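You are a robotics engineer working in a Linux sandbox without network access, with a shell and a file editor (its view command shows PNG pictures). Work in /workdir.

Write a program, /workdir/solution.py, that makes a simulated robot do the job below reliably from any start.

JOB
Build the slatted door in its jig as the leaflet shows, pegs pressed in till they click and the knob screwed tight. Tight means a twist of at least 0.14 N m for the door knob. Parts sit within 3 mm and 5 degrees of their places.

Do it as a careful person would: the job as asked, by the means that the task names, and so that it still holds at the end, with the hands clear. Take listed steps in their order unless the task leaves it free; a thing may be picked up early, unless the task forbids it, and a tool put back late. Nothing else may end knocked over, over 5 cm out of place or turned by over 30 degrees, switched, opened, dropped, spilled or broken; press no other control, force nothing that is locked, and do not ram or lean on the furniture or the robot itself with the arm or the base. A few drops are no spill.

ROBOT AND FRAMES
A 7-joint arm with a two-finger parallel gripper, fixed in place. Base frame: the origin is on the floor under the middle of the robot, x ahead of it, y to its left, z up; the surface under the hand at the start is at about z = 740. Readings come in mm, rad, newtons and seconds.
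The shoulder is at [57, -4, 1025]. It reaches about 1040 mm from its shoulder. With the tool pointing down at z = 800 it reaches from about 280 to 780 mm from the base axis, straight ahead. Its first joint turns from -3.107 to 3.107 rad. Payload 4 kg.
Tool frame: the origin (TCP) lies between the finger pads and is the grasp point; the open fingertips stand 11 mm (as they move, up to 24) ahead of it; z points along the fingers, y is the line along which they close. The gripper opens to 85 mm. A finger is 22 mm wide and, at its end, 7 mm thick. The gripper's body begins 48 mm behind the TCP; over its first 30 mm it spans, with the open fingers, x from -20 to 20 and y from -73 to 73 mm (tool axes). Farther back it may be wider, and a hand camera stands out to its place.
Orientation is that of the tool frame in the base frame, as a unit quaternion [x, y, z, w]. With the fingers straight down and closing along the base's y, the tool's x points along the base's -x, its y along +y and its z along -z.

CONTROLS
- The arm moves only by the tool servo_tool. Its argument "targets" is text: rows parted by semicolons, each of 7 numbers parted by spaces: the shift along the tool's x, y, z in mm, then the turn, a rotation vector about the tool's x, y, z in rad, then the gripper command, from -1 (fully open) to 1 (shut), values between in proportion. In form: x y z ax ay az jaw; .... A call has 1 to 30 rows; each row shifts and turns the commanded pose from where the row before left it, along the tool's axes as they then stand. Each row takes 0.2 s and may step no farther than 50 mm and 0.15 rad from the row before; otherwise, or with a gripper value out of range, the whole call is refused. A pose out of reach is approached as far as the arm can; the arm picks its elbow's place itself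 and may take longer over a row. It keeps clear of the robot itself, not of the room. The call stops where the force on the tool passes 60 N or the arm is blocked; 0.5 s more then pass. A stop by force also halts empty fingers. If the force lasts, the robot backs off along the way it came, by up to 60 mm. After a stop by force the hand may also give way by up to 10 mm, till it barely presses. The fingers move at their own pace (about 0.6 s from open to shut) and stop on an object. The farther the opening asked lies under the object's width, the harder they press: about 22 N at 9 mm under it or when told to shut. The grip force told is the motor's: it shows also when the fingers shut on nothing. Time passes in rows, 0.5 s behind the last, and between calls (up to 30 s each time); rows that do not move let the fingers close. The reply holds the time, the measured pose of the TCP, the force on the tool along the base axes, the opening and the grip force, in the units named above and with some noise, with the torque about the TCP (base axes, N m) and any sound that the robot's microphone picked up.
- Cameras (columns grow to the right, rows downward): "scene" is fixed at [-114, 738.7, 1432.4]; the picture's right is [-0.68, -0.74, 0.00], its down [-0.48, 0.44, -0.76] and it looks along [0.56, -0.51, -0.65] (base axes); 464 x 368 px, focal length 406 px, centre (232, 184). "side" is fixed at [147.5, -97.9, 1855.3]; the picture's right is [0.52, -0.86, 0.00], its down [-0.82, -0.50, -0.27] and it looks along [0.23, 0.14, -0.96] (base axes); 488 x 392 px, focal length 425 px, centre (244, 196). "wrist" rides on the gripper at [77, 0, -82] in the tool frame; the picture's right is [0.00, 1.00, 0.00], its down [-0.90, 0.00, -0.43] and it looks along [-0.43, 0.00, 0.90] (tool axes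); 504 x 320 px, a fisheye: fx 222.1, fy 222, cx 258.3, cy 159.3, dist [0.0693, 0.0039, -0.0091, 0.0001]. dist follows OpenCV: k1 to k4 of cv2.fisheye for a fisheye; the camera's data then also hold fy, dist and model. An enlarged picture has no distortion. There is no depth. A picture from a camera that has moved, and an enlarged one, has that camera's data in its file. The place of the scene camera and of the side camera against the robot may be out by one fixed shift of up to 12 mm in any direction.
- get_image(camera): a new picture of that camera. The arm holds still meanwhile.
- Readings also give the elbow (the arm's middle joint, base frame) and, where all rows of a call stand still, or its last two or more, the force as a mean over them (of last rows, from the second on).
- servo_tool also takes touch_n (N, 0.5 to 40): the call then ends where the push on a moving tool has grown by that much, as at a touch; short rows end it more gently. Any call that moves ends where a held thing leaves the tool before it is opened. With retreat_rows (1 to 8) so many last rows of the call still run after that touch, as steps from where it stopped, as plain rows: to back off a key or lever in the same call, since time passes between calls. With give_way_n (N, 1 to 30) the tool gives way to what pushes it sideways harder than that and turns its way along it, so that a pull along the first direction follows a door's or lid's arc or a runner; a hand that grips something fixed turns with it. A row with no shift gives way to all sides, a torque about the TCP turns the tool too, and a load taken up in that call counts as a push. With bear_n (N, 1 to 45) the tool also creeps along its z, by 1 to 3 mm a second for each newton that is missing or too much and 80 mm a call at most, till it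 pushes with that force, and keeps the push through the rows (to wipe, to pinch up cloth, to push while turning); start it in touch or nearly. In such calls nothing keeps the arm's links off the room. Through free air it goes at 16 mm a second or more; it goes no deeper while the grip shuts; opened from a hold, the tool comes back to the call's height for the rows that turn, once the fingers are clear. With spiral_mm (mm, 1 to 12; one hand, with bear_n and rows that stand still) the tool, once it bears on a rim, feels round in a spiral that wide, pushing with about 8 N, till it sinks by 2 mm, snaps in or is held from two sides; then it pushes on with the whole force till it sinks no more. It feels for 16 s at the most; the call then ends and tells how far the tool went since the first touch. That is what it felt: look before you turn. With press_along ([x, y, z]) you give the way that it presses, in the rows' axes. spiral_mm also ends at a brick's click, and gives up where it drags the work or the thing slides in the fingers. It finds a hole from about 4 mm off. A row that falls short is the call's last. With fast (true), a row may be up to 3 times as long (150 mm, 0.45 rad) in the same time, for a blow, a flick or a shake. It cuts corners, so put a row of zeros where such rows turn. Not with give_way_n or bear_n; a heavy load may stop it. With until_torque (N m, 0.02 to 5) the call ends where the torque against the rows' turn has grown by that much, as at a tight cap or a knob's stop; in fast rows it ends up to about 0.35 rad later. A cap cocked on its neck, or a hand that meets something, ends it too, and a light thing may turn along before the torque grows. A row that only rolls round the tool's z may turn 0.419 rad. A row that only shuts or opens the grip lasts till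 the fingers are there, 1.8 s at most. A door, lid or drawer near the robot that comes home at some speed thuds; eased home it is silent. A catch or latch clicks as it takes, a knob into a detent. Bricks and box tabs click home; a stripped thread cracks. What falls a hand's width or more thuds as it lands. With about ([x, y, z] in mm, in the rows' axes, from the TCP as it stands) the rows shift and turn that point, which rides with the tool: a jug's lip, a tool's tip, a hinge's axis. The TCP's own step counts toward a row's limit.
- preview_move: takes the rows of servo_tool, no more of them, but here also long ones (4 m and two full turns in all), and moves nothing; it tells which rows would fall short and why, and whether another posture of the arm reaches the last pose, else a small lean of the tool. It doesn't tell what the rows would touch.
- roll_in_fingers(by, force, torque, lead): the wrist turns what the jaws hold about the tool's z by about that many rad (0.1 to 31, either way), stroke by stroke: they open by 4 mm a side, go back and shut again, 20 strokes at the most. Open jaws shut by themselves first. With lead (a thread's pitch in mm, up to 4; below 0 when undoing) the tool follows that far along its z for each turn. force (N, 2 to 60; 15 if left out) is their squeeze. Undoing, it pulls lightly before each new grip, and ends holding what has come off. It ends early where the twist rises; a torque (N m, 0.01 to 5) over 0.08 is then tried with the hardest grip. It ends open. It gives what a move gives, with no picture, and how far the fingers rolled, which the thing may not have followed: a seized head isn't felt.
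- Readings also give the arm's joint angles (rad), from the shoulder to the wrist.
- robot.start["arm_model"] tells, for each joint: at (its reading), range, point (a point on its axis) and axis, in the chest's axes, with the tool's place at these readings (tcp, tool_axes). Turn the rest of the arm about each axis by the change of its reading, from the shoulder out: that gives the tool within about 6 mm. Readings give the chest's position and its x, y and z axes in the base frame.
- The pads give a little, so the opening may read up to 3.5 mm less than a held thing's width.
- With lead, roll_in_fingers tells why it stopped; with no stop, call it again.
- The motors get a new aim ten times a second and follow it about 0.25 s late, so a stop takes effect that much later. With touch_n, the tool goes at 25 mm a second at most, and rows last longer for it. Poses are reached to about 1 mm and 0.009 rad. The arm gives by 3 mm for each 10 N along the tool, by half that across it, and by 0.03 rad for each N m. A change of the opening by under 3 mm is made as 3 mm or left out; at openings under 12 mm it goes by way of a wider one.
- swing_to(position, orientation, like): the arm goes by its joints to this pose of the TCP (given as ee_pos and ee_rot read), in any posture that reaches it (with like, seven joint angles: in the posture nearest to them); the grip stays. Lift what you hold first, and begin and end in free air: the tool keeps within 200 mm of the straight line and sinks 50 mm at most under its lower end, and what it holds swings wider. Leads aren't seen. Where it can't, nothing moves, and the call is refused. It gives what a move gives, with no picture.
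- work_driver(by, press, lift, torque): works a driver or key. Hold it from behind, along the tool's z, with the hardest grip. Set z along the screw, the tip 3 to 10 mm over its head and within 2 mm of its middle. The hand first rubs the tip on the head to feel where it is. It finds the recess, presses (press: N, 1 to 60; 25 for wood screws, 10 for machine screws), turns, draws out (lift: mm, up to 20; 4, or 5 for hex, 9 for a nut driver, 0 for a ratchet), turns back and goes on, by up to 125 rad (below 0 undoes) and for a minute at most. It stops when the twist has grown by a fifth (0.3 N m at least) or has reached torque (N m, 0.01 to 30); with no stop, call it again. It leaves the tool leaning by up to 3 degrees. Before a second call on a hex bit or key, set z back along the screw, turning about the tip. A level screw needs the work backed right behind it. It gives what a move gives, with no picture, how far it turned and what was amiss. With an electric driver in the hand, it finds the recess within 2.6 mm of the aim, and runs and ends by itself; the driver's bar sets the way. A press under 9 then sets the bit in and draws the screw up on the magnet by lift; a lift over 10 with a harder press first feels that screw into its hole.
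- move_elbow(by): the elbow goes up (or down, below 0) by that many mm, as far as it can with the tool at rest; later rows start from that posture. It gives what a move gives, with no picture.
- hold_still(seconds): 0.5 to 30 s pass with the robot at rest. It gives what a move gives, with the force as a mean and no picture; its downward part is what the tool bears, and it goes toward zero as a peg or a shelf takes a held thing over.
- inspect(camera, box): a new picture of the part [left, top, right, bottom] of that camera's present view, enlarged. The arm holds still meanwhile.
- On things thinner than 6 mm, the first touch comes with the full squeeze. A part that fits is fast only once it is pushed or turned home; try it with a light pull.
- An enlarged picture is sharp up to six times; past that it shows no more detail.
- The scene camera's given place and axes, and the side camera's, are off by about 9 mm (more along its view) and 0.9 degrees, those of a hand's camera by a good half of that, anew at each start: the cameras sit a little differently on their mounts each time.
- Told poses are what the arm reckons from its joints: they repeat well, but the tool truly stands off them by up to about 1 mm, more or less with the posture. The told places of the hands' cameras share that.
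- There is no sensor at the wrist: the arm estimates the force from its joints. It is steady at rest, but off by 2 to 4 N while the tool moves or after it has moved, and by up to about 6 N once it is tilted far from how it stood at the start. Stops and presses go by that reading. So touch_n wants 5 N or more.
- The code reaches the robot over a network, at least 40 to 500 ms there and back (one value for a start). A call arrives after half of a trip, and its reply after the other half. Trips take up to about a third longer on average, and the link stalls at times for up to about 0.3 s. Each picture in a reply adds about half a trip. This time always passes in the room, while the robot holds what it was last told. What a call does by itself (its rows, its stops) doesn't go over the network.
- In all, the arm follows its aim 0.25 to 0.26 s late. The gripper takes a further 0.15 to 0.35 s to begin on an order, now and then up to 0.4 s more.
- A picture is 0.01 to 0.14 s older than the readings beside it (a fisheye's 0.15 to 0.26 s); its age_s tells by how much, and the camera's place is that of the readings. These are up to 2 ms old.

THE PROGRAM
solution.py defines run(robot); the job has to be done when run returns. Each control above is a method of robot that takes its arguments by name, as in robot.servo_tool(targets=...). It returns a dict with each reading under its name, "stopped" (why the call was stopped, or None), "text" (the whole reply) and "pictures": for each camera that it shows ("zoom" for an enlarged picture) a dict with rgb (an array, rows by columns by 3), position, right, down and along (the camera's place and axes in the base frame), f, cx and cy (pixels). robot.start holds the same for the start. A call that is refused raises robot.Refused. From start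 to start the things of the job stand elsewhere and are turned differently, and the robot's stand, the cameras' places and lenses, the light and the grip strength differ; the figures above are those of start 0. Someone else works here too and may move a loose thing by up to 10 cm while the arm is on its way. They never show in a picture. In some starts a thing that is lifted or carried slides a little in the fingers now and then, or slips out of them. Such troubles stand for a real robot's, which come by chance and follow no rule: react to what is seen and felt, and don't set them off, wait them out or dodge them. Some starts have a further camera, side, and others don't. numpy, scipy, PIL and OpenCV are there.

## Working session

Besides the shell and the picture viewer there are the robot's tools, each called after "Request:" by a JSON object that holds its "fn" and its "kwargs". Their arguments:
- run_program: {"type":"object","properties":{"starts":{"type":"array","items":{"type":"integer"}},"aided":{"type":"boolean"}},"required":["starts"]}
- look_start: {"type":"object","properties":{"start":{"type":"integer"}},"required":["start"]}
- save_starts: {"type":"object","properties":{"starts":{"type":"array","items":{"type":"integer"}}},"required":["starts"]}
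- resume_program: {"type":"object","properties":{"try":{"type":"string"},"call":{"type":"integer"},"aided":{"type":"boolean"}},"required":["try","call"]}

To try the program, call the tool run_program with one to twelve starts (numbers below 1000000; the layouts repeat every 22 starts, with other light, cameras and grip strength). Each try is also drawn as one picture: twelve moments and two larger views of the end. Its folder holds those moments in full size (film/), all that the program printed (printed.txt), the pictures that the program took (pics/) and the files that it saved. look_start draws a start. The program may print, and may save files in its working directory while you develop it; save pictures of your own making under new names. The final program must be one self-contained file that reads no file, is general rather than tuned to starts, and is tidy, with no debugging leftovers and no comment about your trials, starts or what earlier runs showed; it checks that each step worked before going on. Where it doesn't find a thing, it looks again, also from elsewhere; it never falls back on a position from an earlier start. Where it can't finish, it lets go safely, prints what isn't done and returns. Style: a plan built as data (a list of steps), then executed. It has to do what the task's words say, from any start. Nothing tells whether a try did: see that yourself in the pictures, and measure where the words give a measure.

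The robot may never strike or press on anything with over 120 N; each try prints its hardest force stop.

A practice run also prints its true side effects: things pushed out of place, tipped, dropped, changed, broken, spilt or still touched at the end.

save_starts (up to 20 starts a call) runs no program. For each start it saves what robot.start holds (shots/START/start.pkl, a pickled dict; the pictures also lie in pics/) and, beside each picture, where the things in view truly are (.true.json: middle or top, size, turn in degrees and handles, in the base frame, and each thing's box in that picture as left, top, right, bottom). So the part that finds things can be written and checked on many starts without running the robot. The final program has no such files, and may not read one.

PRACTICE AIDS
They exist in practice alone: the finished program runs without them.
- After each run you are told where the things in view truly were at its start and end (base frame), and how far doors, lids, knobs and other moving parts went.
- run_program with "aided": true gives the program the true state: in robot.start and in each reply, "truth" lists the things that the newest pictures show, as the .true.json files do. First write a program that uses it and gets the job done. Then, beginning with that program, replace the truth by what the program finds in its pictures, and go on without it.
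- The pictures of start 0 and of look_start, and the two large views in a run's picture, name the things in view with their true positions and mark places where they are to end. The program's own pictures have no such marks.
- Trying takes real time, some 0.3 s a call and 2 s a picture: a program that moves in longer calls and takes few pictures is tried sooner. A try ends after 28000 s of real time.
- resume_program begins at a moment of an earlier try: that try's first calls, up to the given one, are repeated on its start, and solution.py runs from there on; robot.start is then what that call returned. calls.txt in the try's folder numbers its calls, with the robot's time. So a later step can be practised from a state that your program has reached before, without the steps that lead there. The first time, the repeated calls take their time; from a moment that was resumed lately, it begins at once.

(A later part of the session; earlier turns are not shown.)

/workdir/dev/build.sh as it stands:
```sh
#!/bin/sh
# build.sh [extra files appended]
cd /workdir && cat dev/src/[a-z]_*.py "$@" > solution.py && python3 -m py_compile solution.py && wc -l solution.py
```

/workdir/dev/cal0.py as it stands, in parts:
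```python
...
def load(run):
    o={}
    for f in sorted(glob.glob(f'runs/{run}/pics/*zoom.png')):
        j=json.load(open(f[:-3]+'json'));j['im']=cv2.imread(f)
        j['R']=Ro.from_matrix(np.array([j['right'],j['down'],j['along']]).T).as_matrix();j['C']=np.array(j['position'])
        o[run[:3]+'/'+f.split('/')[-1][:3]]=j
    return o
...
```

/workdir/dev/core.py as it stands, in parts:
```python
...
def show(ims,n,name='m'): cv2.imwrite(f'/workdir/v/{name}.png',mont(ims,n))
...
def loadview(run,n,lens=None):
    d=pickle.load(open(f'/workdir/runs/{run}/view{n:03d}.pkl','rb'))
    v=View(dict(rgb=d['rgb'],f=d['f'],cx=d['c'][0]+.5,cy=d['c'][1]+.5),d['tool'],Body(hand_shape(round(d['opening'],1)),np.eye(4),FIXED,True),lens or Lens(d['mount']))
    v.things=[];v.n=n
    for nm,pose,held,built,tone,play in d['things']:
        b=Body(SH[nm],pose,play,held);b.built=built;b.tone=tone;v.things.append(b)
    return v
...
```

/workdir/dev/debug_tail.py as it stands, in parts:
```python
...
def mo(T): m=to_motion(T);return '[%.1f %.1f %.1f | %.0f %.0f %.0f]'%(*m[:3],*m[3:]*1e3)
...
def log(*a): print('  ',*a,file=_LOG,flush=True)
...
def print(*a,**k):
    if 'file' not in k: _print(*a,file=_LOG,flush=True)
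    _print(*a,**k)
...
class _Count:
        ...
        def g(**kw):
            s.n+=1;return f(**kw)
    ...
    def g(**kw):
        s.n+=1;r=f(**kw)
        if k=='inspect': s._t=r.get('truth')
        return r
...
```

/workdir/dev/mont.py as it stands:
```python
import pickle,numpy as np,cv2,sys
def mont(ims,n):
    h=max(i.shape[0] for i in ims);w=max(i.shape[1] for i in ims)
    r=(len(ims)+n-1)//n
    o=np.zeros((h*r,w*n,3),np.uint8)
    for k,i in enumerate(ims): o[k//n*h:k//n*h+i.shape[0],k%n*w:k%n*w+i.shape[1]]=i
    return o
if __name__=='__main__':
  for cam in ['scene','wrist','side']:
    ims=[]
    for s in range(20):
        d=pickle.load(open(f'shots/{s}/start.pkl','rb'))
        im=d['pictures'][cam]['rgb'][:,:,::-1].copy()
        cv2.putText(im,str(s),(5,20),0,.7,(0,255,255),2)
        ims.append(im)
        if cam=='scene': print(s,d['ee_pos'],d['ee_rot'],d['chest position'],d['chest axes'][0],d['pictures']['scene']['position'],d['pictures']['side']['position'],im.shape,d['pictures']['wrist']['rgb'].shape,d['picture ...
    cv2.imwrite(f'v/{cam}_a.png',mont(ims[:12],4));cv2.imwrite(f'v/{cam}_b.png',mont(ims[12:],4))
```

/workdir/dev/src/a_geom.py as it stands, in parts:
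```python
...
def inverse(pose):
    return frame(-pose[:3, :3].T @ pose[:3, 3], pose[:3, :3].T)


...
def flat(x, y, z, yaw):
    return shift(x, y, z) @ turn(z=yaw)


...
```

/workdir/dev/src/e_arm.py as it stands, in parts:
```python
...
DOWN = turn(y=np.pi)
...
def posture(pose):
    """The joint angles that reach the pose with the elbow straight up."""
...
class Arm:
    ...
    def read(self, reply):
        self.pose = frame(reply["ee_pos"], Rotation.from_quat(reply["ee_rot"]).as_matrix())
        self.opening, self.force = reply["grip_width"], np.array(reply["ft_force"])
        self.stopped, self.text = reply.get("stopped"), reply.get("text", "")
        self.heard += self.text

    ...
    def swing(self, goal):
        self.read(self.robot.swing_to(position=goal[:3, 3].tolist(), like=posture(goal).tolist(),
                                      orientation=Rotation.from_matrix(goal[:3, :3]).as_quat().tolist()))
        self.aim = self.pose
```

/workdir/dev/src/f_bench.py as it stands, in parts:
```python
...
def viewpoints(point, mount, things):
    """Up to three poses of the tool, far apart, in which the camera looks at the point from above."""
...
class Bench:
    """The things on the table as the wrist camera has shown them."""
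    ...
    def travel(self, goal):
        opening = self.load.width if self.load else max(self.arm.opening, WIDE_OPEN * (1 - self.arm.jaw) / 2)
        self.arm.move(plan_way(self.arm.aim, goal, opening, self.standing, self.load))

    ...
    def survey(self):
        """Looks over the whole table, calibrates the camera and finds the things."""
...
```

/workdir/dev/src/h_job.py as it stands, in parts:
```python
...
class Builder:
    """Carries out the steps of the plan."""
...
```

```bash
cd /workdir; grep -h -B1 -A1 "joint 1" runs/018_start*/log.txt | cut -c1-330 | head -12
python3 - <<'E'
import re
p='/workdir/dev/src/e_arm.py';s=open(p).read()
s=s.replace('''        self.opening, self.force = reply["grip_width"], np.array(reply["ft_force"])
''','''        self.opening, self.force = reply["grip_width"], np.array(reply["ft_force"])
        self.joints = np.array(reply["joint angles"])
''')
open(p,'w').write(s)
E
python3 -c "
import pickle;d=pickle.load(open('/workdir/shots/0/start.pkl','rb'));print(d.keys());print([ (j['range']) for j in d['arm_model']['joints']] if 'joints' in d['arm_model'] else d['arm_model'])"
cat > dev/t_wind.py <<'E'
_tr=Bench.travel
def _travel(self,goal):
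    try: _tr(self,goal)
    finally: log('Q',self.arm.joints,'model',posture(self.arm.pose))
    if FIX and abs(self.arm.joints[2])>.5:
        self.arm.read(self.robot.move_elbow(by=200));log('   lifted',self.arm.joints,mo(inverse(self.arm.aim)@self.arm.pose))
Bench.travel=_travel
def run(robot):
    global FIX
    cv2.setNumThreads(1);FIX=False
    robot=_Count(robot);b=Builder(robot);b.bench.survey()
    for FIX in (False,True):
      for p in ((420,300,765),(380,-100,765),(560,120,765),(400,-250,765)):
        log('POINT',p,FIX)
        try:
            for pose in viewpoints(np.array(p,float),b.bench.lens.mount,b.bench.standing): b.bench.travel(pose)
            b.bench.travel(flat(p[0],p[1],880,0)@DOWN)
        except Trouble as e: log(e)
      b.bench.travel(flat(500,0,1050,0)@DOWN);b.arm.swing(b.arm.pose);log('swung',b.arm.joints)
E
dev/build.sh dev/debug_tail.py dev/t_wind.py
```

```text
   STEP 7 0 call 120
   [320.6] [653.9, 411.3, 840.1] 59.8 out of reach, approached as far as the arm can: row 14 (row 14: joint 1 at its end (1 is at the shoulder); short by 13.0 mm and 0.017 rad)
peg 4 Trouble('the arm stopped short (None)')
   [325.1] [654.4, 410.7, 860.7] 67.7 out of reach, approached as far as the arm can: row 3 (row 3: joint 1 at its end (1 is at the shoulder); short by 11.0 mm and 0.0 rad)
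Trouble('the arm stopped short (None)')
--
   gripped 29.6 err [0.2 0.3 -0.7 | 1 2 -2] [-1.   0.6 -0.3]
   [450.3] [369.9, 97.7, 923.4] 85.2 out of reach, approached as far as the arm can: row 9 (row 9: joint 1 at its end (1 is at the shoulder); short by 10.0 mm and 0.07 rad)
the knob Trouble('the arm stopped short (None)')
--
   gripped 30.0 err [0.7 0.3 0.9 | 1 -4 -3] [-0.6  1.9  1.2]
   [473.4] [388.8, 73.7, 914.9] 85.3 out of reach, approached as far as the arm can: row 10 (row 10: joint 1, 6 at its end (1 is at the shoulder); short by 7.0 mm and 0.052 rad)
dict_keys(['stopped', 'text', 't', 'ee_pos', 'ee_rot', 'ft_force', 'moment', 'grip_width', 'gripper_force', 'joint angles', 'elbow', 'chest position', 'chest axes', 'pictures', 'arm_model'])
{'at': [-0.69639, 0.42307, -1.10724, 1.57219, 0.3831, 1.3844, 2.69444], 'range': [[-3.05433, 3.05433], [-2.19911, 2.19911], [-3.05433, 3.05433], [0.03491, 2.53073], [-3.05433, 3.05433], [-2.04204, 2.04204], [-3.05433, 3.05433]], 'point': [[60.0, 0.0, -128.4], [56.5, -4.1, 0.0], [118.7, -64.4, 191.8], [182.8, -114.3, 386.0], [365.4, -20.2, 349.8], [459.1, 25.0, 330.2], [459.2, 25.2, 162.8]], 'axis': [[0.0, 0.0, 1.0], [0.6414, 0.7672, 0.0], [-0.315, 0.2634, -0.9118], [-0.3388, 0.8662, 0.3672], [-0.8861, -0.425, 0.1849], [-0.4325, 0.9017, -0.0001], [-0.0005, -0.0002, 1.0]], 'slides': [False, False, False, False, False, False, False], 'tcp': [459.2, 25.2, 20.7], 'tool_axes': [[-1.0, -0.0001, -0.0005], [-0.0001, 1.0, 0.0002], [0.0005, 0.0002, -1.0]]}
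1422 solution.py
```

Request:
{"fn": "run_program", "kwargs": {"starts": [5,11]}}

```text
start 5: the program ran to its end; ended at 209 s after 46 calls; force stops 0; side effects: none; picture: runs/019_start5/film.png
truly, at the start (base frame, mm): knob stile middle [473.0, 222.0, 761.0], turned 0.0 degrees; hinge stile middle [527.0, 291.0, 760.0], turned -2.0 degrees; narrow door rail middle [418.0, 372.0, 755.0], turned -86.0 degrees; wide door rail middle [401.0, 466.0, 755.0], turned 82.0 degrees; door slat middle [506.0, -260.0, 762.0], turned -180.0 degrees; door slat middle [514.0, -294.0, 762.0], turned -180.0 degrees; door slat middle [522.0, -328.0, 762.0], turned -180.0 degrees; door slat middle [530.0, -362.0, 762.0], turned -180.0 degrees; door slat middle [538.0, -396.0, 762.0], turned -180.0 degrees; door slat middle [546.0, -430.0, 762.0], turned -180.0 degrees; door slat middle [554.0, -464.0, 762.0], turned -180.0 degrees; cover strip middle [310.0, -70.0, 745.0], turned 75.0 degrees; cover strip middle [335.0, -350.0, 745.0], turned 100.0 degrees; walnut peg middle [488.0, 173.0, 747.0], turned 62.0 degrees; walnut peg middle [768.0, 337.0, 747.0], turned 26.0 degrees; walnut peg middle [713.0, 533.0, 747.0], turned 148.0 degrees
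truly, at the end (base frame, mm): knob stile middle [473.0, 222.0, 761.0], turned 0.0 degrees; hinge stile middle [527.0, 291.0, 760.0], turned -2.0 degrees; narrow door rail middle [418.0, 372.0, 755.0], turned -86.0 degrees; wide door rail middle [401.0, 466.0, 755.0], turned 82.0 degrees; door slat middle [506.0, -260.0, 762.0], turned -180.0 degrees; door slat middle [514.0, -294.0, 762.0], turned -180.0 degrees; door slat middle [522.0, -328.0, 762.0], turned -180.0 degrees; door slat middle [530.0, -362.0, 762.0], turned -180.0 degrees; door slat middle [538.0, -396.0, 762.0], turned -180.0 degrees; door slat middle [546.0, -430.0, 762.0], turned -180.0 degrees; door slat middle [554.0, -464.0, 762.0], turned -180.0 degrees; cover strip middle [310.0, -70.0, 745.0], turned 75.0 degrees; cover strip middle [335.0, -350.0, 745.0], turned 100.0 degrees; walnut peg middle [488.0, 173.0, 747.0], turned 62.0 degrees; walnut peg middle [768.0, 337.0, 747.0], turned 26.0 degrees; walnut peg middle [713.0, 533.0, 747.0], turned 148.0 degrees

start 11: the program ran to its end; ended at 324 s after 72 calls; force stops 0; side effects: none; picture: runs/019_start11/film.png
truly, at the start (base frame, mm): knob stile middle [534.0, 228.0, 761.0], turned 0.0 degrees; hinge stile middle [531.0, 300.0, 760.0], turned 2.0 degrees; narrow door rail middle [476.0, 375.0, 755.0], turned -91.0 degrees; wide door rail middle [484.0, 445.0, 755.0], turned -93.0 degrees; door slat middle [703.0, -247.0, 762.0], turned 0.0 degrees; door slat middle [695.0, -281.0, 762.0], turned 0.0 degrees; door slat middle [687.0, -315.0, 762.0], turned 0.0 degrees; door slat middle [679.0, -349.0, 762.0], turned 0.0 degrees; door slat middle [671.0, -383.0, 762.0], turned 0.0 degrees; door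 slat middle [663.0, -417.0, 762.0], turned 0.0 degrees; door slat middle [655.0, -451.0, 762.0], turned 0.0 degrees; cover strip middle [502.0, -340.0, 745.0], turned -78.0 degrees; cover strip middle [413.0, -359.0, 745.0], turned -80.0 degrees; walnut peg middle [663.0, 509.0, 747.0], turned -61.0 degrees; walnut peg middle [603.0, 175.0, 747.0], turned 153.0 degrees; walnut peg middle [747.0, 420.0, 747.0], turned -133.0 degrees
truly, at the end (base frame, mm): knob stile middle [534.0, 228.0, 761.0], turned 0.0 degrees; hinge stile middle [531.0, 300.0, 760.0], turned 2.0 degrees; narrow door rail middle [476.0, 375.0, 755.0], turned -91.0 degrees; wide door rail middle [484.0, 445.0, 755.0], turned -93.0 degrees; door slat middle [703.0, -247.0, 762.0], turned 0.0 degrees; door slat middle [695.0, -281.0, 762.0], turned 0.0 degrees; door slat middle [687.0, -315.0, 762.0], turned 0.0 degrees; door slat middle [679.0, -349.0, 762.0], turned 0.0 degrees; door slat middle [671.0, -383.0, 762.0], turned 0.0 degrees; door slat middle [663.0, -417.0, 762.0], turned 0.0 degrees; door slat middle [655.0, -451.0, 762.0], turned 0.0 degrees; cover strip middle [502.0, -340.0, 745.0], turned -78.0 degrees; cover strip middle [413.0, -359.0, 745.0], turned -80.0 degrees; walnut peg middle [663.0, 509.0, 747.0], turned -61.0 degrees; walnut peg middle [603.0, 175.0, 747.0], turned 153.0 degrees; walnut peg middle [747.0, 420.0, 747.0], turned -133.0 degrees
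```

```bash
cd /workdir; for s in 5 11; do echo == $s; grep -v found runs/019_start$s/log.txt | sed 's/  */ /g' | cut -c1-130 | head -56; done
```

```text
== 5
 Q [-1.33 0.14 0.04 1.63 -0.02 0.93 0.02] model [-1.35 0.14 0. 1.63 -0.01 0.93 0.01]
 Q [-1.02 0.15 -0.25 1.62 0.07 0.93 -0.06] model [-0.8 0.14 0. 1.63 0.01 0.93 -0.02]
 Q [-0.65 0.17 -0.45 1.62 0.12 0.94 -0.09] model [-0.27 0.14 0. 1.63 0. 0.93 0. ]
 Q [-0.3 0.19 -0.69 1.61 0.19 0.95 -0.16] model [ 0.27 0.14 0. 1.63 -0.01 0.93 0.01]
 Q [ 0.09 0.24 -0.9 1.6 0.29 0.97 -0.25] model [ 0.81 0.14 0. 1.62 0. 0.94 -0.01]
 Q [ 0.53 0.28 -1.06 1.6 0.38 0.99 -0.32] model [ 1.35 0.14 0. 1.63 0. 0.94 -0. ]
 Q [-1.09 0.84 -1.34 1.6 0.39 1.24 1.33] model [-0.38 0.44 0. 1.63 -0.43 1.27 2.11]
 Q [ 0.17 0.45 -0.27 1.63 0.53 1.31 -2.21] model [ 0.36 0.43 0. 1.64 0.43 1.26 -2.11]
 POINT (420, 300, 765) False
 Q [ 0.11 0.62 -0.97 1.54 0.54 1.23 -0.47] model [ 0.7 0.43 0. 1.57 -0. 1.11 -0. ]
 Q [ 0.81 0.35 -0.66 2.15 1.07 0.97 -1.4 ] model [ 1.33 0.28 0. 2.16 0.9 0.78 -1.23]
 Q [-1. 1.25 -1.48 2.03 0.6 0.73 0.88] model [-0.22 0.58 0. 2.06 -0.99 1.07 2.45]
 Q [ 0.01 1.02 -1.37 1.65 1.02 1.36 1.6 ] model [ 0.69 0.56 0. 1.68 -0. 0.91 2.45]
 POINT (380, -100, 765) False
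 Q [-1.08 0.25 -0.93 1.96 0.25 1.01 -0.27] model [-0.3 0.14 0. 1.98 0. 0.99 -0.01]
 Q [ 0.61 0.53 -0.19 2.04 0.73 1.26 -2.32] model [ 0.75 0.52 0. 2.05 0.67 1.2 -2.25]
 Q [-2.16 1.16 -1.48 2.03 0.42 1. 0.96] model [-1.36 0.51 0. 2.06 -0.68 1.2 2.25]
 Q [-0.45 0.32 -0.17 2.11 0.08 0.72 -2.91] model [-0.31 0.31 0. 2.11 -0.01 0.72 -2.83]
 POINT (560, 120, 765) False
 Q [-0.29 0.75 -1.01 1.37 0.64 1.34 -0.5 ] model [ 0.24 0.54 0. 1.4 0. 1.18 -0.01]
 Q [ 0.29 0.44 -0.67 2.04 1.12 0.99 -1.34] model [ 0.8 0.35 0. 2.06 0.9 0.76 -1.15]
 Q [-1.34 1.4 -1.61 1.94 0.84 0.85 0.63] model [-0.59 0.61 0. 1.97 -1.03 1.06 2.36]
 Q [-0.39 1.2 -1.54 1.48 1.2 1.58 2.06] model [0.24 0.64 0. 1.51 0. 1. 2.9 ]
 POINT (400, -250, 765) False
 Q [-1.36 0.59 -1.15 1.7 0.58 1.21 -0.56] model [-0.63 0.33 0. 1.73 -0. 1.06 -0. ]
 Q [-0.58 0.33 -0.84 2.25 1.07 1.02 -1.53] model [ 0.11 0.21 0. 2.27 0.91 0.8 -1.34]
 Q [-2.44 1.06 -1.32 2.12 0.25 0.66 1.26] model [-1.65 0.54 0. 2.15 -0.94 1.08 2.52]
 Q [-0.56 0.46 0.1 1.84 -0.07 0.83 -2.44] model [-0.64 0.47 0. 1.84 -0.01 0.83 -2.5 ]
 Q [-0.76 0.79 -1.56 1.44 0.79 1.65 2.43] model [-0. 0.32 0. 1.47 -0.01 1.35 -3.14]
 swung [ 0.15 0.32 0.22 1.47 -0.07 1.36 -3.07]
 POINT (420, 300, 765) True
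 [182.4] [498.3, 95.7, 1022.6] 85.3 out of reach, approached as far as the arm can: row 7 (row 7: joint 6, 7 at its end (1 is at t
 Q [ 0.93 1.15 2.09 1.54 -1.13 2.05 -3.06] model [ 0.21 0.35 0. 1.51 -0. 1.27 2.18]
 the arm stopped short (None)
 POINT (380, -100, 765) True
 [183.3] [497.2, 93.3, 1022.2] 85.3 out of reach, approached as far as the arm can: row 1 (row 1: joint 6, 7 at its end (1 is at t
 Q [ 0.93 1.15 2.09 1.54 -1.12 2.05 -3.06] model [ 0.21 0.34 0. 1.52 -0. 1.27 2.18]
 the arm stopped short (None)
 POINT (560, 120, 765) True
 [184.3] [496.8, 91.5, 1021.8] 85.3 out of reach, approached as far as the arm can: row 1 (row 1: joint 6, 7 at its end (1 is at t
 Q [ 0.93 1.15 2.09 1.55 -1.12 2.04 -3.06] model [ 0.2 0.34 0. 1.53 -0.01 1.26 2.17]
 the arm stopped short (None)
 POINT (400, -250, 765) True
 [185.2] [496.1, 88.6, 1020.7] 85.3 out of reach, approached as far as the arm can: row 1 (row 1: joint 6, 7 at its end (1 is at t
 Q [ 0.92 1.15 2.09 1.56 -1.12 2.04 -3.06] model [ 0.2 0.34 0. 1.53 -0.01 1.25 2.17]
 the arm stopped short (None)
 Q [ 0.82 0.84 1.76 1.48 -0.83 1.77 -2.33] model [0.01 0.32 0. 1.45 0.01 1.37 3.13]
 [190.7] [500.1, 0.8, 1050.4] 85.3 out of reach, approached as far as the arm can: row 1
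 lifted [ 0.51 0.37 0.74 1.48 -0.24 1.4 -2.9 ] [-0.0 0.4 -0.0 | 3 0 1]
 swung [-0.2 0.34 -0.28 1.45 0.1 1.37 3.05]
== 11
 Q [ 1.29 0.14 -0.06 1.63 0.01 0.93 -0. ] model [ 1.35 0.14 0. 1.63 -0. 0.92 0.01]
 Q [ 0.94 0.14 0.16 1.63 -0.03 0.94 0.03] model [ 0.81 0.14 0. 1.63 0.01 0.94 -0.01]
 Q [ 0.66 0.14 0.46 1.64 -0.11 0.93 0.1 ] model [ 0.27 0.14 0. 1.63 -0. 0.93 0. ]
 Q [ 0.28 0.15 0.66 1.64 -0.17 0.95 0.15] model [-0.28 0.14 0. 1.63 -0.01 0.93 0.01]
 Q [-0.05 0.17 0.92 1.65 -0.23 0.95 0.21] model [-0.81 0.14 0. 1.63 0. 0.93 -0. ]
 Q [-0.45 0.22 1.12 1.65 -0.33 0.98 0.3 ] model [-1.35 0.14 0. 1.62 -0. 0.94 0. ]
 Q [ 0.98 0.81 1.27 1.5 -0.34 1.29 -1.36] model [ 0.32 0.53 0. 1.47 0.43 1.31 -2.05]
 Q [-0.24 0.53 0.17 1.47 -0.5 1.35 2.12] model [-0.34 0.53 0. 1.47 -0.42 1.32 2.05]
 POINT (420, 300, 765) False
 Q [ 0.96 0.46 0.39 1.57 -0.18 1.13 0.17] model [ 0.7 0.45 0. 1.56 0.01 1.12 -0. ]
 Q [ 1.78 0.32 0.57 2.17 0.71 0.64 -1.02] model [ 1.32 0.29 0. 2.15 0.91 0.78 -1.23]
 Q [-0.29 0.57 -0.13 2.06 -0.96 0.99 2.39] model [-0.2 0.57 0. 2.07 -1.01 1.05 2.44]
 Q [ 0.61 0.56 -0.12 1.68 0.08 0.91 2.38] model [ 0.69 0.55 0. 1.68 -0. 0.91 2.45]
 POINT (380, -100, 765) False
 Q [ 0.46 0.2 0.9 2. -0.18 1. 0.23] model [-0.3 0.16 0. 1.98 0.01 0.98 -0.01]
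 Q [ 1.53 0.88 1.29 2.09 -0.08 0.93 -1.28] model [ 0.73 0.52 0. 2.06 0.68 1.19 -2.23]
 Q [-1.28 0.5 0.08 2.07 -0.71 1.2 2.28] model [-1.34 0.51 0. 2.07 -0.69 1.18 2.24]
 Q [ 0.39 0.41 0.92 2.13 -0.45 0.81 -2.34] model [-0.3 0.31 0. 2.11 0. 0.72 -2.84]
 POINT (560, 120, 765) False
 Q [0.24 0.55 0.01 1.38 0. 1.19 0.01] model [ 0.24 0.55 0. 1.38 0.01 1.19 -0. ]
 Q [ 1.14 0.38 0.47 2.05 0.69 0.64 -0.93] model [ 0.79 0.36 0. 2.04 0.9 0.76 -1.12]
 Q [-1.02 0.72 -0.65 1.95 -0.67 0.74 2.03] model [-0.57 0.61 0. 1.97 -1.04 1.04 2.36]
 Q [-0.1 0.72 -0.56 1.5 0.42 1.05 2.57] model [0.24 0.64 0. 1.52 0. 0.98 2.91]
 POINT (400, -250, 765) False
 Q [-0.33 0.36 0.41 1.72 -0.15 1.08 0.16] model [-0.63 0.35 0. 1.71 0.01 1.07 -0. ]
 Q [ 0.81 0.3 0.89 2.28 0.65 0.62 -1.02] model [ 0.1 0.23 0. 2.26 0.9 0.81 -1.33]
 Q [ 0.65 -1.13 1.72 2.19 0.43 0.66 1.08] model [-1.63 0.53 0. 2.16 -0.96 1.05 2.53]
 Q [ 2.18 -0.49 2.76 1.85 0.23 0.85 -2.67] model [-0.63 0.47 0. 1.84 -0. 0.84 -2.5 ]
 Q [ 2.34 -0.94 1.33 1.49 0.94 1.81 2.29] model [-0. 0.32 0. 1.47 -0. 1.36 -3.13]
 swung [ 0.17 0.32 0.24 1.47 -0.08 1.36 -3.06]
 POINT (420, 300, 765) True
 Q [ 0.28 0.54 -0.66 1.54 0.36 1.17 -0.32] model [ 0.7 0.45 0. 1.55 0.01 1.12 -0.01]
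 [199.9] [424.1, 303.5, 961.0] 85.3 out of reach, approached as far as the arm can: row 1
 lifted [ 0.58 0.46 -0.18 1.55 0.1 1.12 -0.09] [0.4 -0.2 -0.1 | -1 -0 4]
 Q [ 1.48 0.29 0.2 2.16 0.85 0.73 -1.15] model [ 1.32 0.3 0. 2.15 0.9 0.78 -1.21]
 Q [-0.55 0.63 -0.49 2.06 -0.79 0.83 2.24] model [-0.2 0.57 0. 2.07 -1.01 1.05 2.45]
 Q [ 0.45 0.59 -0.36 1.67 0.25 0.93 2.23] model [ 0.69 0.55 0. 1.68 -0. 0.91 2.45]
 POINT (380, -100, 765) True
 Q [ 0.14 0.17 0.51 1.99 -0.09 0.99 0.12] model [-0.3 0.16 0. 1.97 0.01 0.99 -0.01]
 [221.0] [382.7, -102.0, 961.8] 85.3 out of reach, approached as far as the arm can: row 1
 lifted [ 0.14 0.17 0.51 1.99 -0.09 0.99 0.12] [-0.7 0.2 -0.3 | 0 -1 2]
 Q [ 1.4 0.7 0.99 2.08 0.22 0.94 -1.64] model [ 0.73 0.52 0. 2.06 0.68 1.19 -2.23]
 [226.9] [366.0, 33.2, 908.6] 85.3 out of reach, approached as far as the arm can: row 1
 lifted [ 0.94 0.52 0.28 2.06 0.59 1.11 -2.1 ] [-0.1 0.1 -0.2 | 2 1 -0]
 Q [-1.99 0.75 -0.96 2.04 -0.18 0.92 1.65] model [-1.34 0.51 0. 2.07 -0.68 1.18 2.25]
 [234.8] [293.0, -202.1, 907.8] 85.3 out of reach, approached as far as the arm can: row 1
 lifted [-1.64 0.55 -0.4 2.06 -0.54 1.06 2.07] [0.1 -0.4 0.3 | -3 2 -1]
 Q [ 0.1 0.32 0.5 2.13 -0.23 0.74 -2.59] model [-0.3 0.31 0. 2.12 0. 0.72 -2.84]
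 [244.7] [378.8, -99.7, 880.3] 85.3 out of reach, approached as far as the arm can: row 1
 lifted [ 0.1 0.32 0.5 2.13 -0.23 0.74 -2.58] [0.6 0.1 -0.2 | 1 -2 0]
 POINT (560, 120, 765) True
 Q [ 0.01 0.59 -0.38 1.37 0.23 1.22 -0.18] model [0.23 0.55 0. 1.38 0. 1.19 0. ]
 Q [ 0.78 0.36 -0.01 2.04 0.9 0.77 -1.13] model [ 0.79 0.36 0. 2.04 0.9 0.77 -1.13]
 Q [-1.25 0.96 -1.11 1.94 -0.04 0.6 1.45] model [-0.57 0.61 0. 1.97 -1.04 1.04 2.36]
 [262.5] [502.6, -10.0, 900.4] 85.3 out of reach, approached as far as the arm can: row 1
 lifted [-0.74 0.63 -0.24 1.96 -0.93 0.93 2.27] [0.1 -0.1 -0.2 | -0 0 -2]
```

```bash
cd /workdir; cat > dev/dd.py <<'E'
exec(open('/workdir/dev/core.py').read())
CASES=[]
for d in sorted(glob.glob('/workdir/runs/018_start*/drops.pkl'),key=lambda s:int(s.split('start')[1].split('/')[0])):
    for r in pickle.load(open(d,'rb')): r['run']=d.split('/')[-2];CASES.append(r)
def case(i):
    r=CASES[i];v0=loadview(r['run'],r['views'][0]);vs=[v0]+[loadview(r['run'],n,v0.lens) for n in r['views'][1:]]
    return r,vs,v0.things
E
cat > dev/q2.py <<'E'
exec(open('/workdir/dev/dd.py').read())
ims=[]
for i in (21,46,11,9,0,33):
    r,vs,known=case(i);v=vs[1];g=cv2.GaussianBlur(v.rgb,(0,0),1.5)+4
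    print(i,v.rgb.shape,v.focal)
    a=np.log(g[...,0]/g[...,1]);b=np.log(g[...,1]/g[...,2])
    sz=lambda im:cv2.resize(im,(330,330),interpolation=cv2.INTER_AREA)
    ims+=[sz(v.rgb[:,:,::-1].astype(np.uint8)),sz(cv2.applyColorMap((a*400).clip(0,255).astype(np.uint8),cv2.COLORMAP_TURBO))]
show(ims,4)
E
python3 dev/q2.py
```

```text
21 (504, 504, 3) 363.3
46 (504, 504, 3) 362.4
11 (504, 504, 3) 363.3
9 (504, 504, 3) 361.4
0 (504, 504, 3) 361.4
33 (504, 504, 3) 360.7
```

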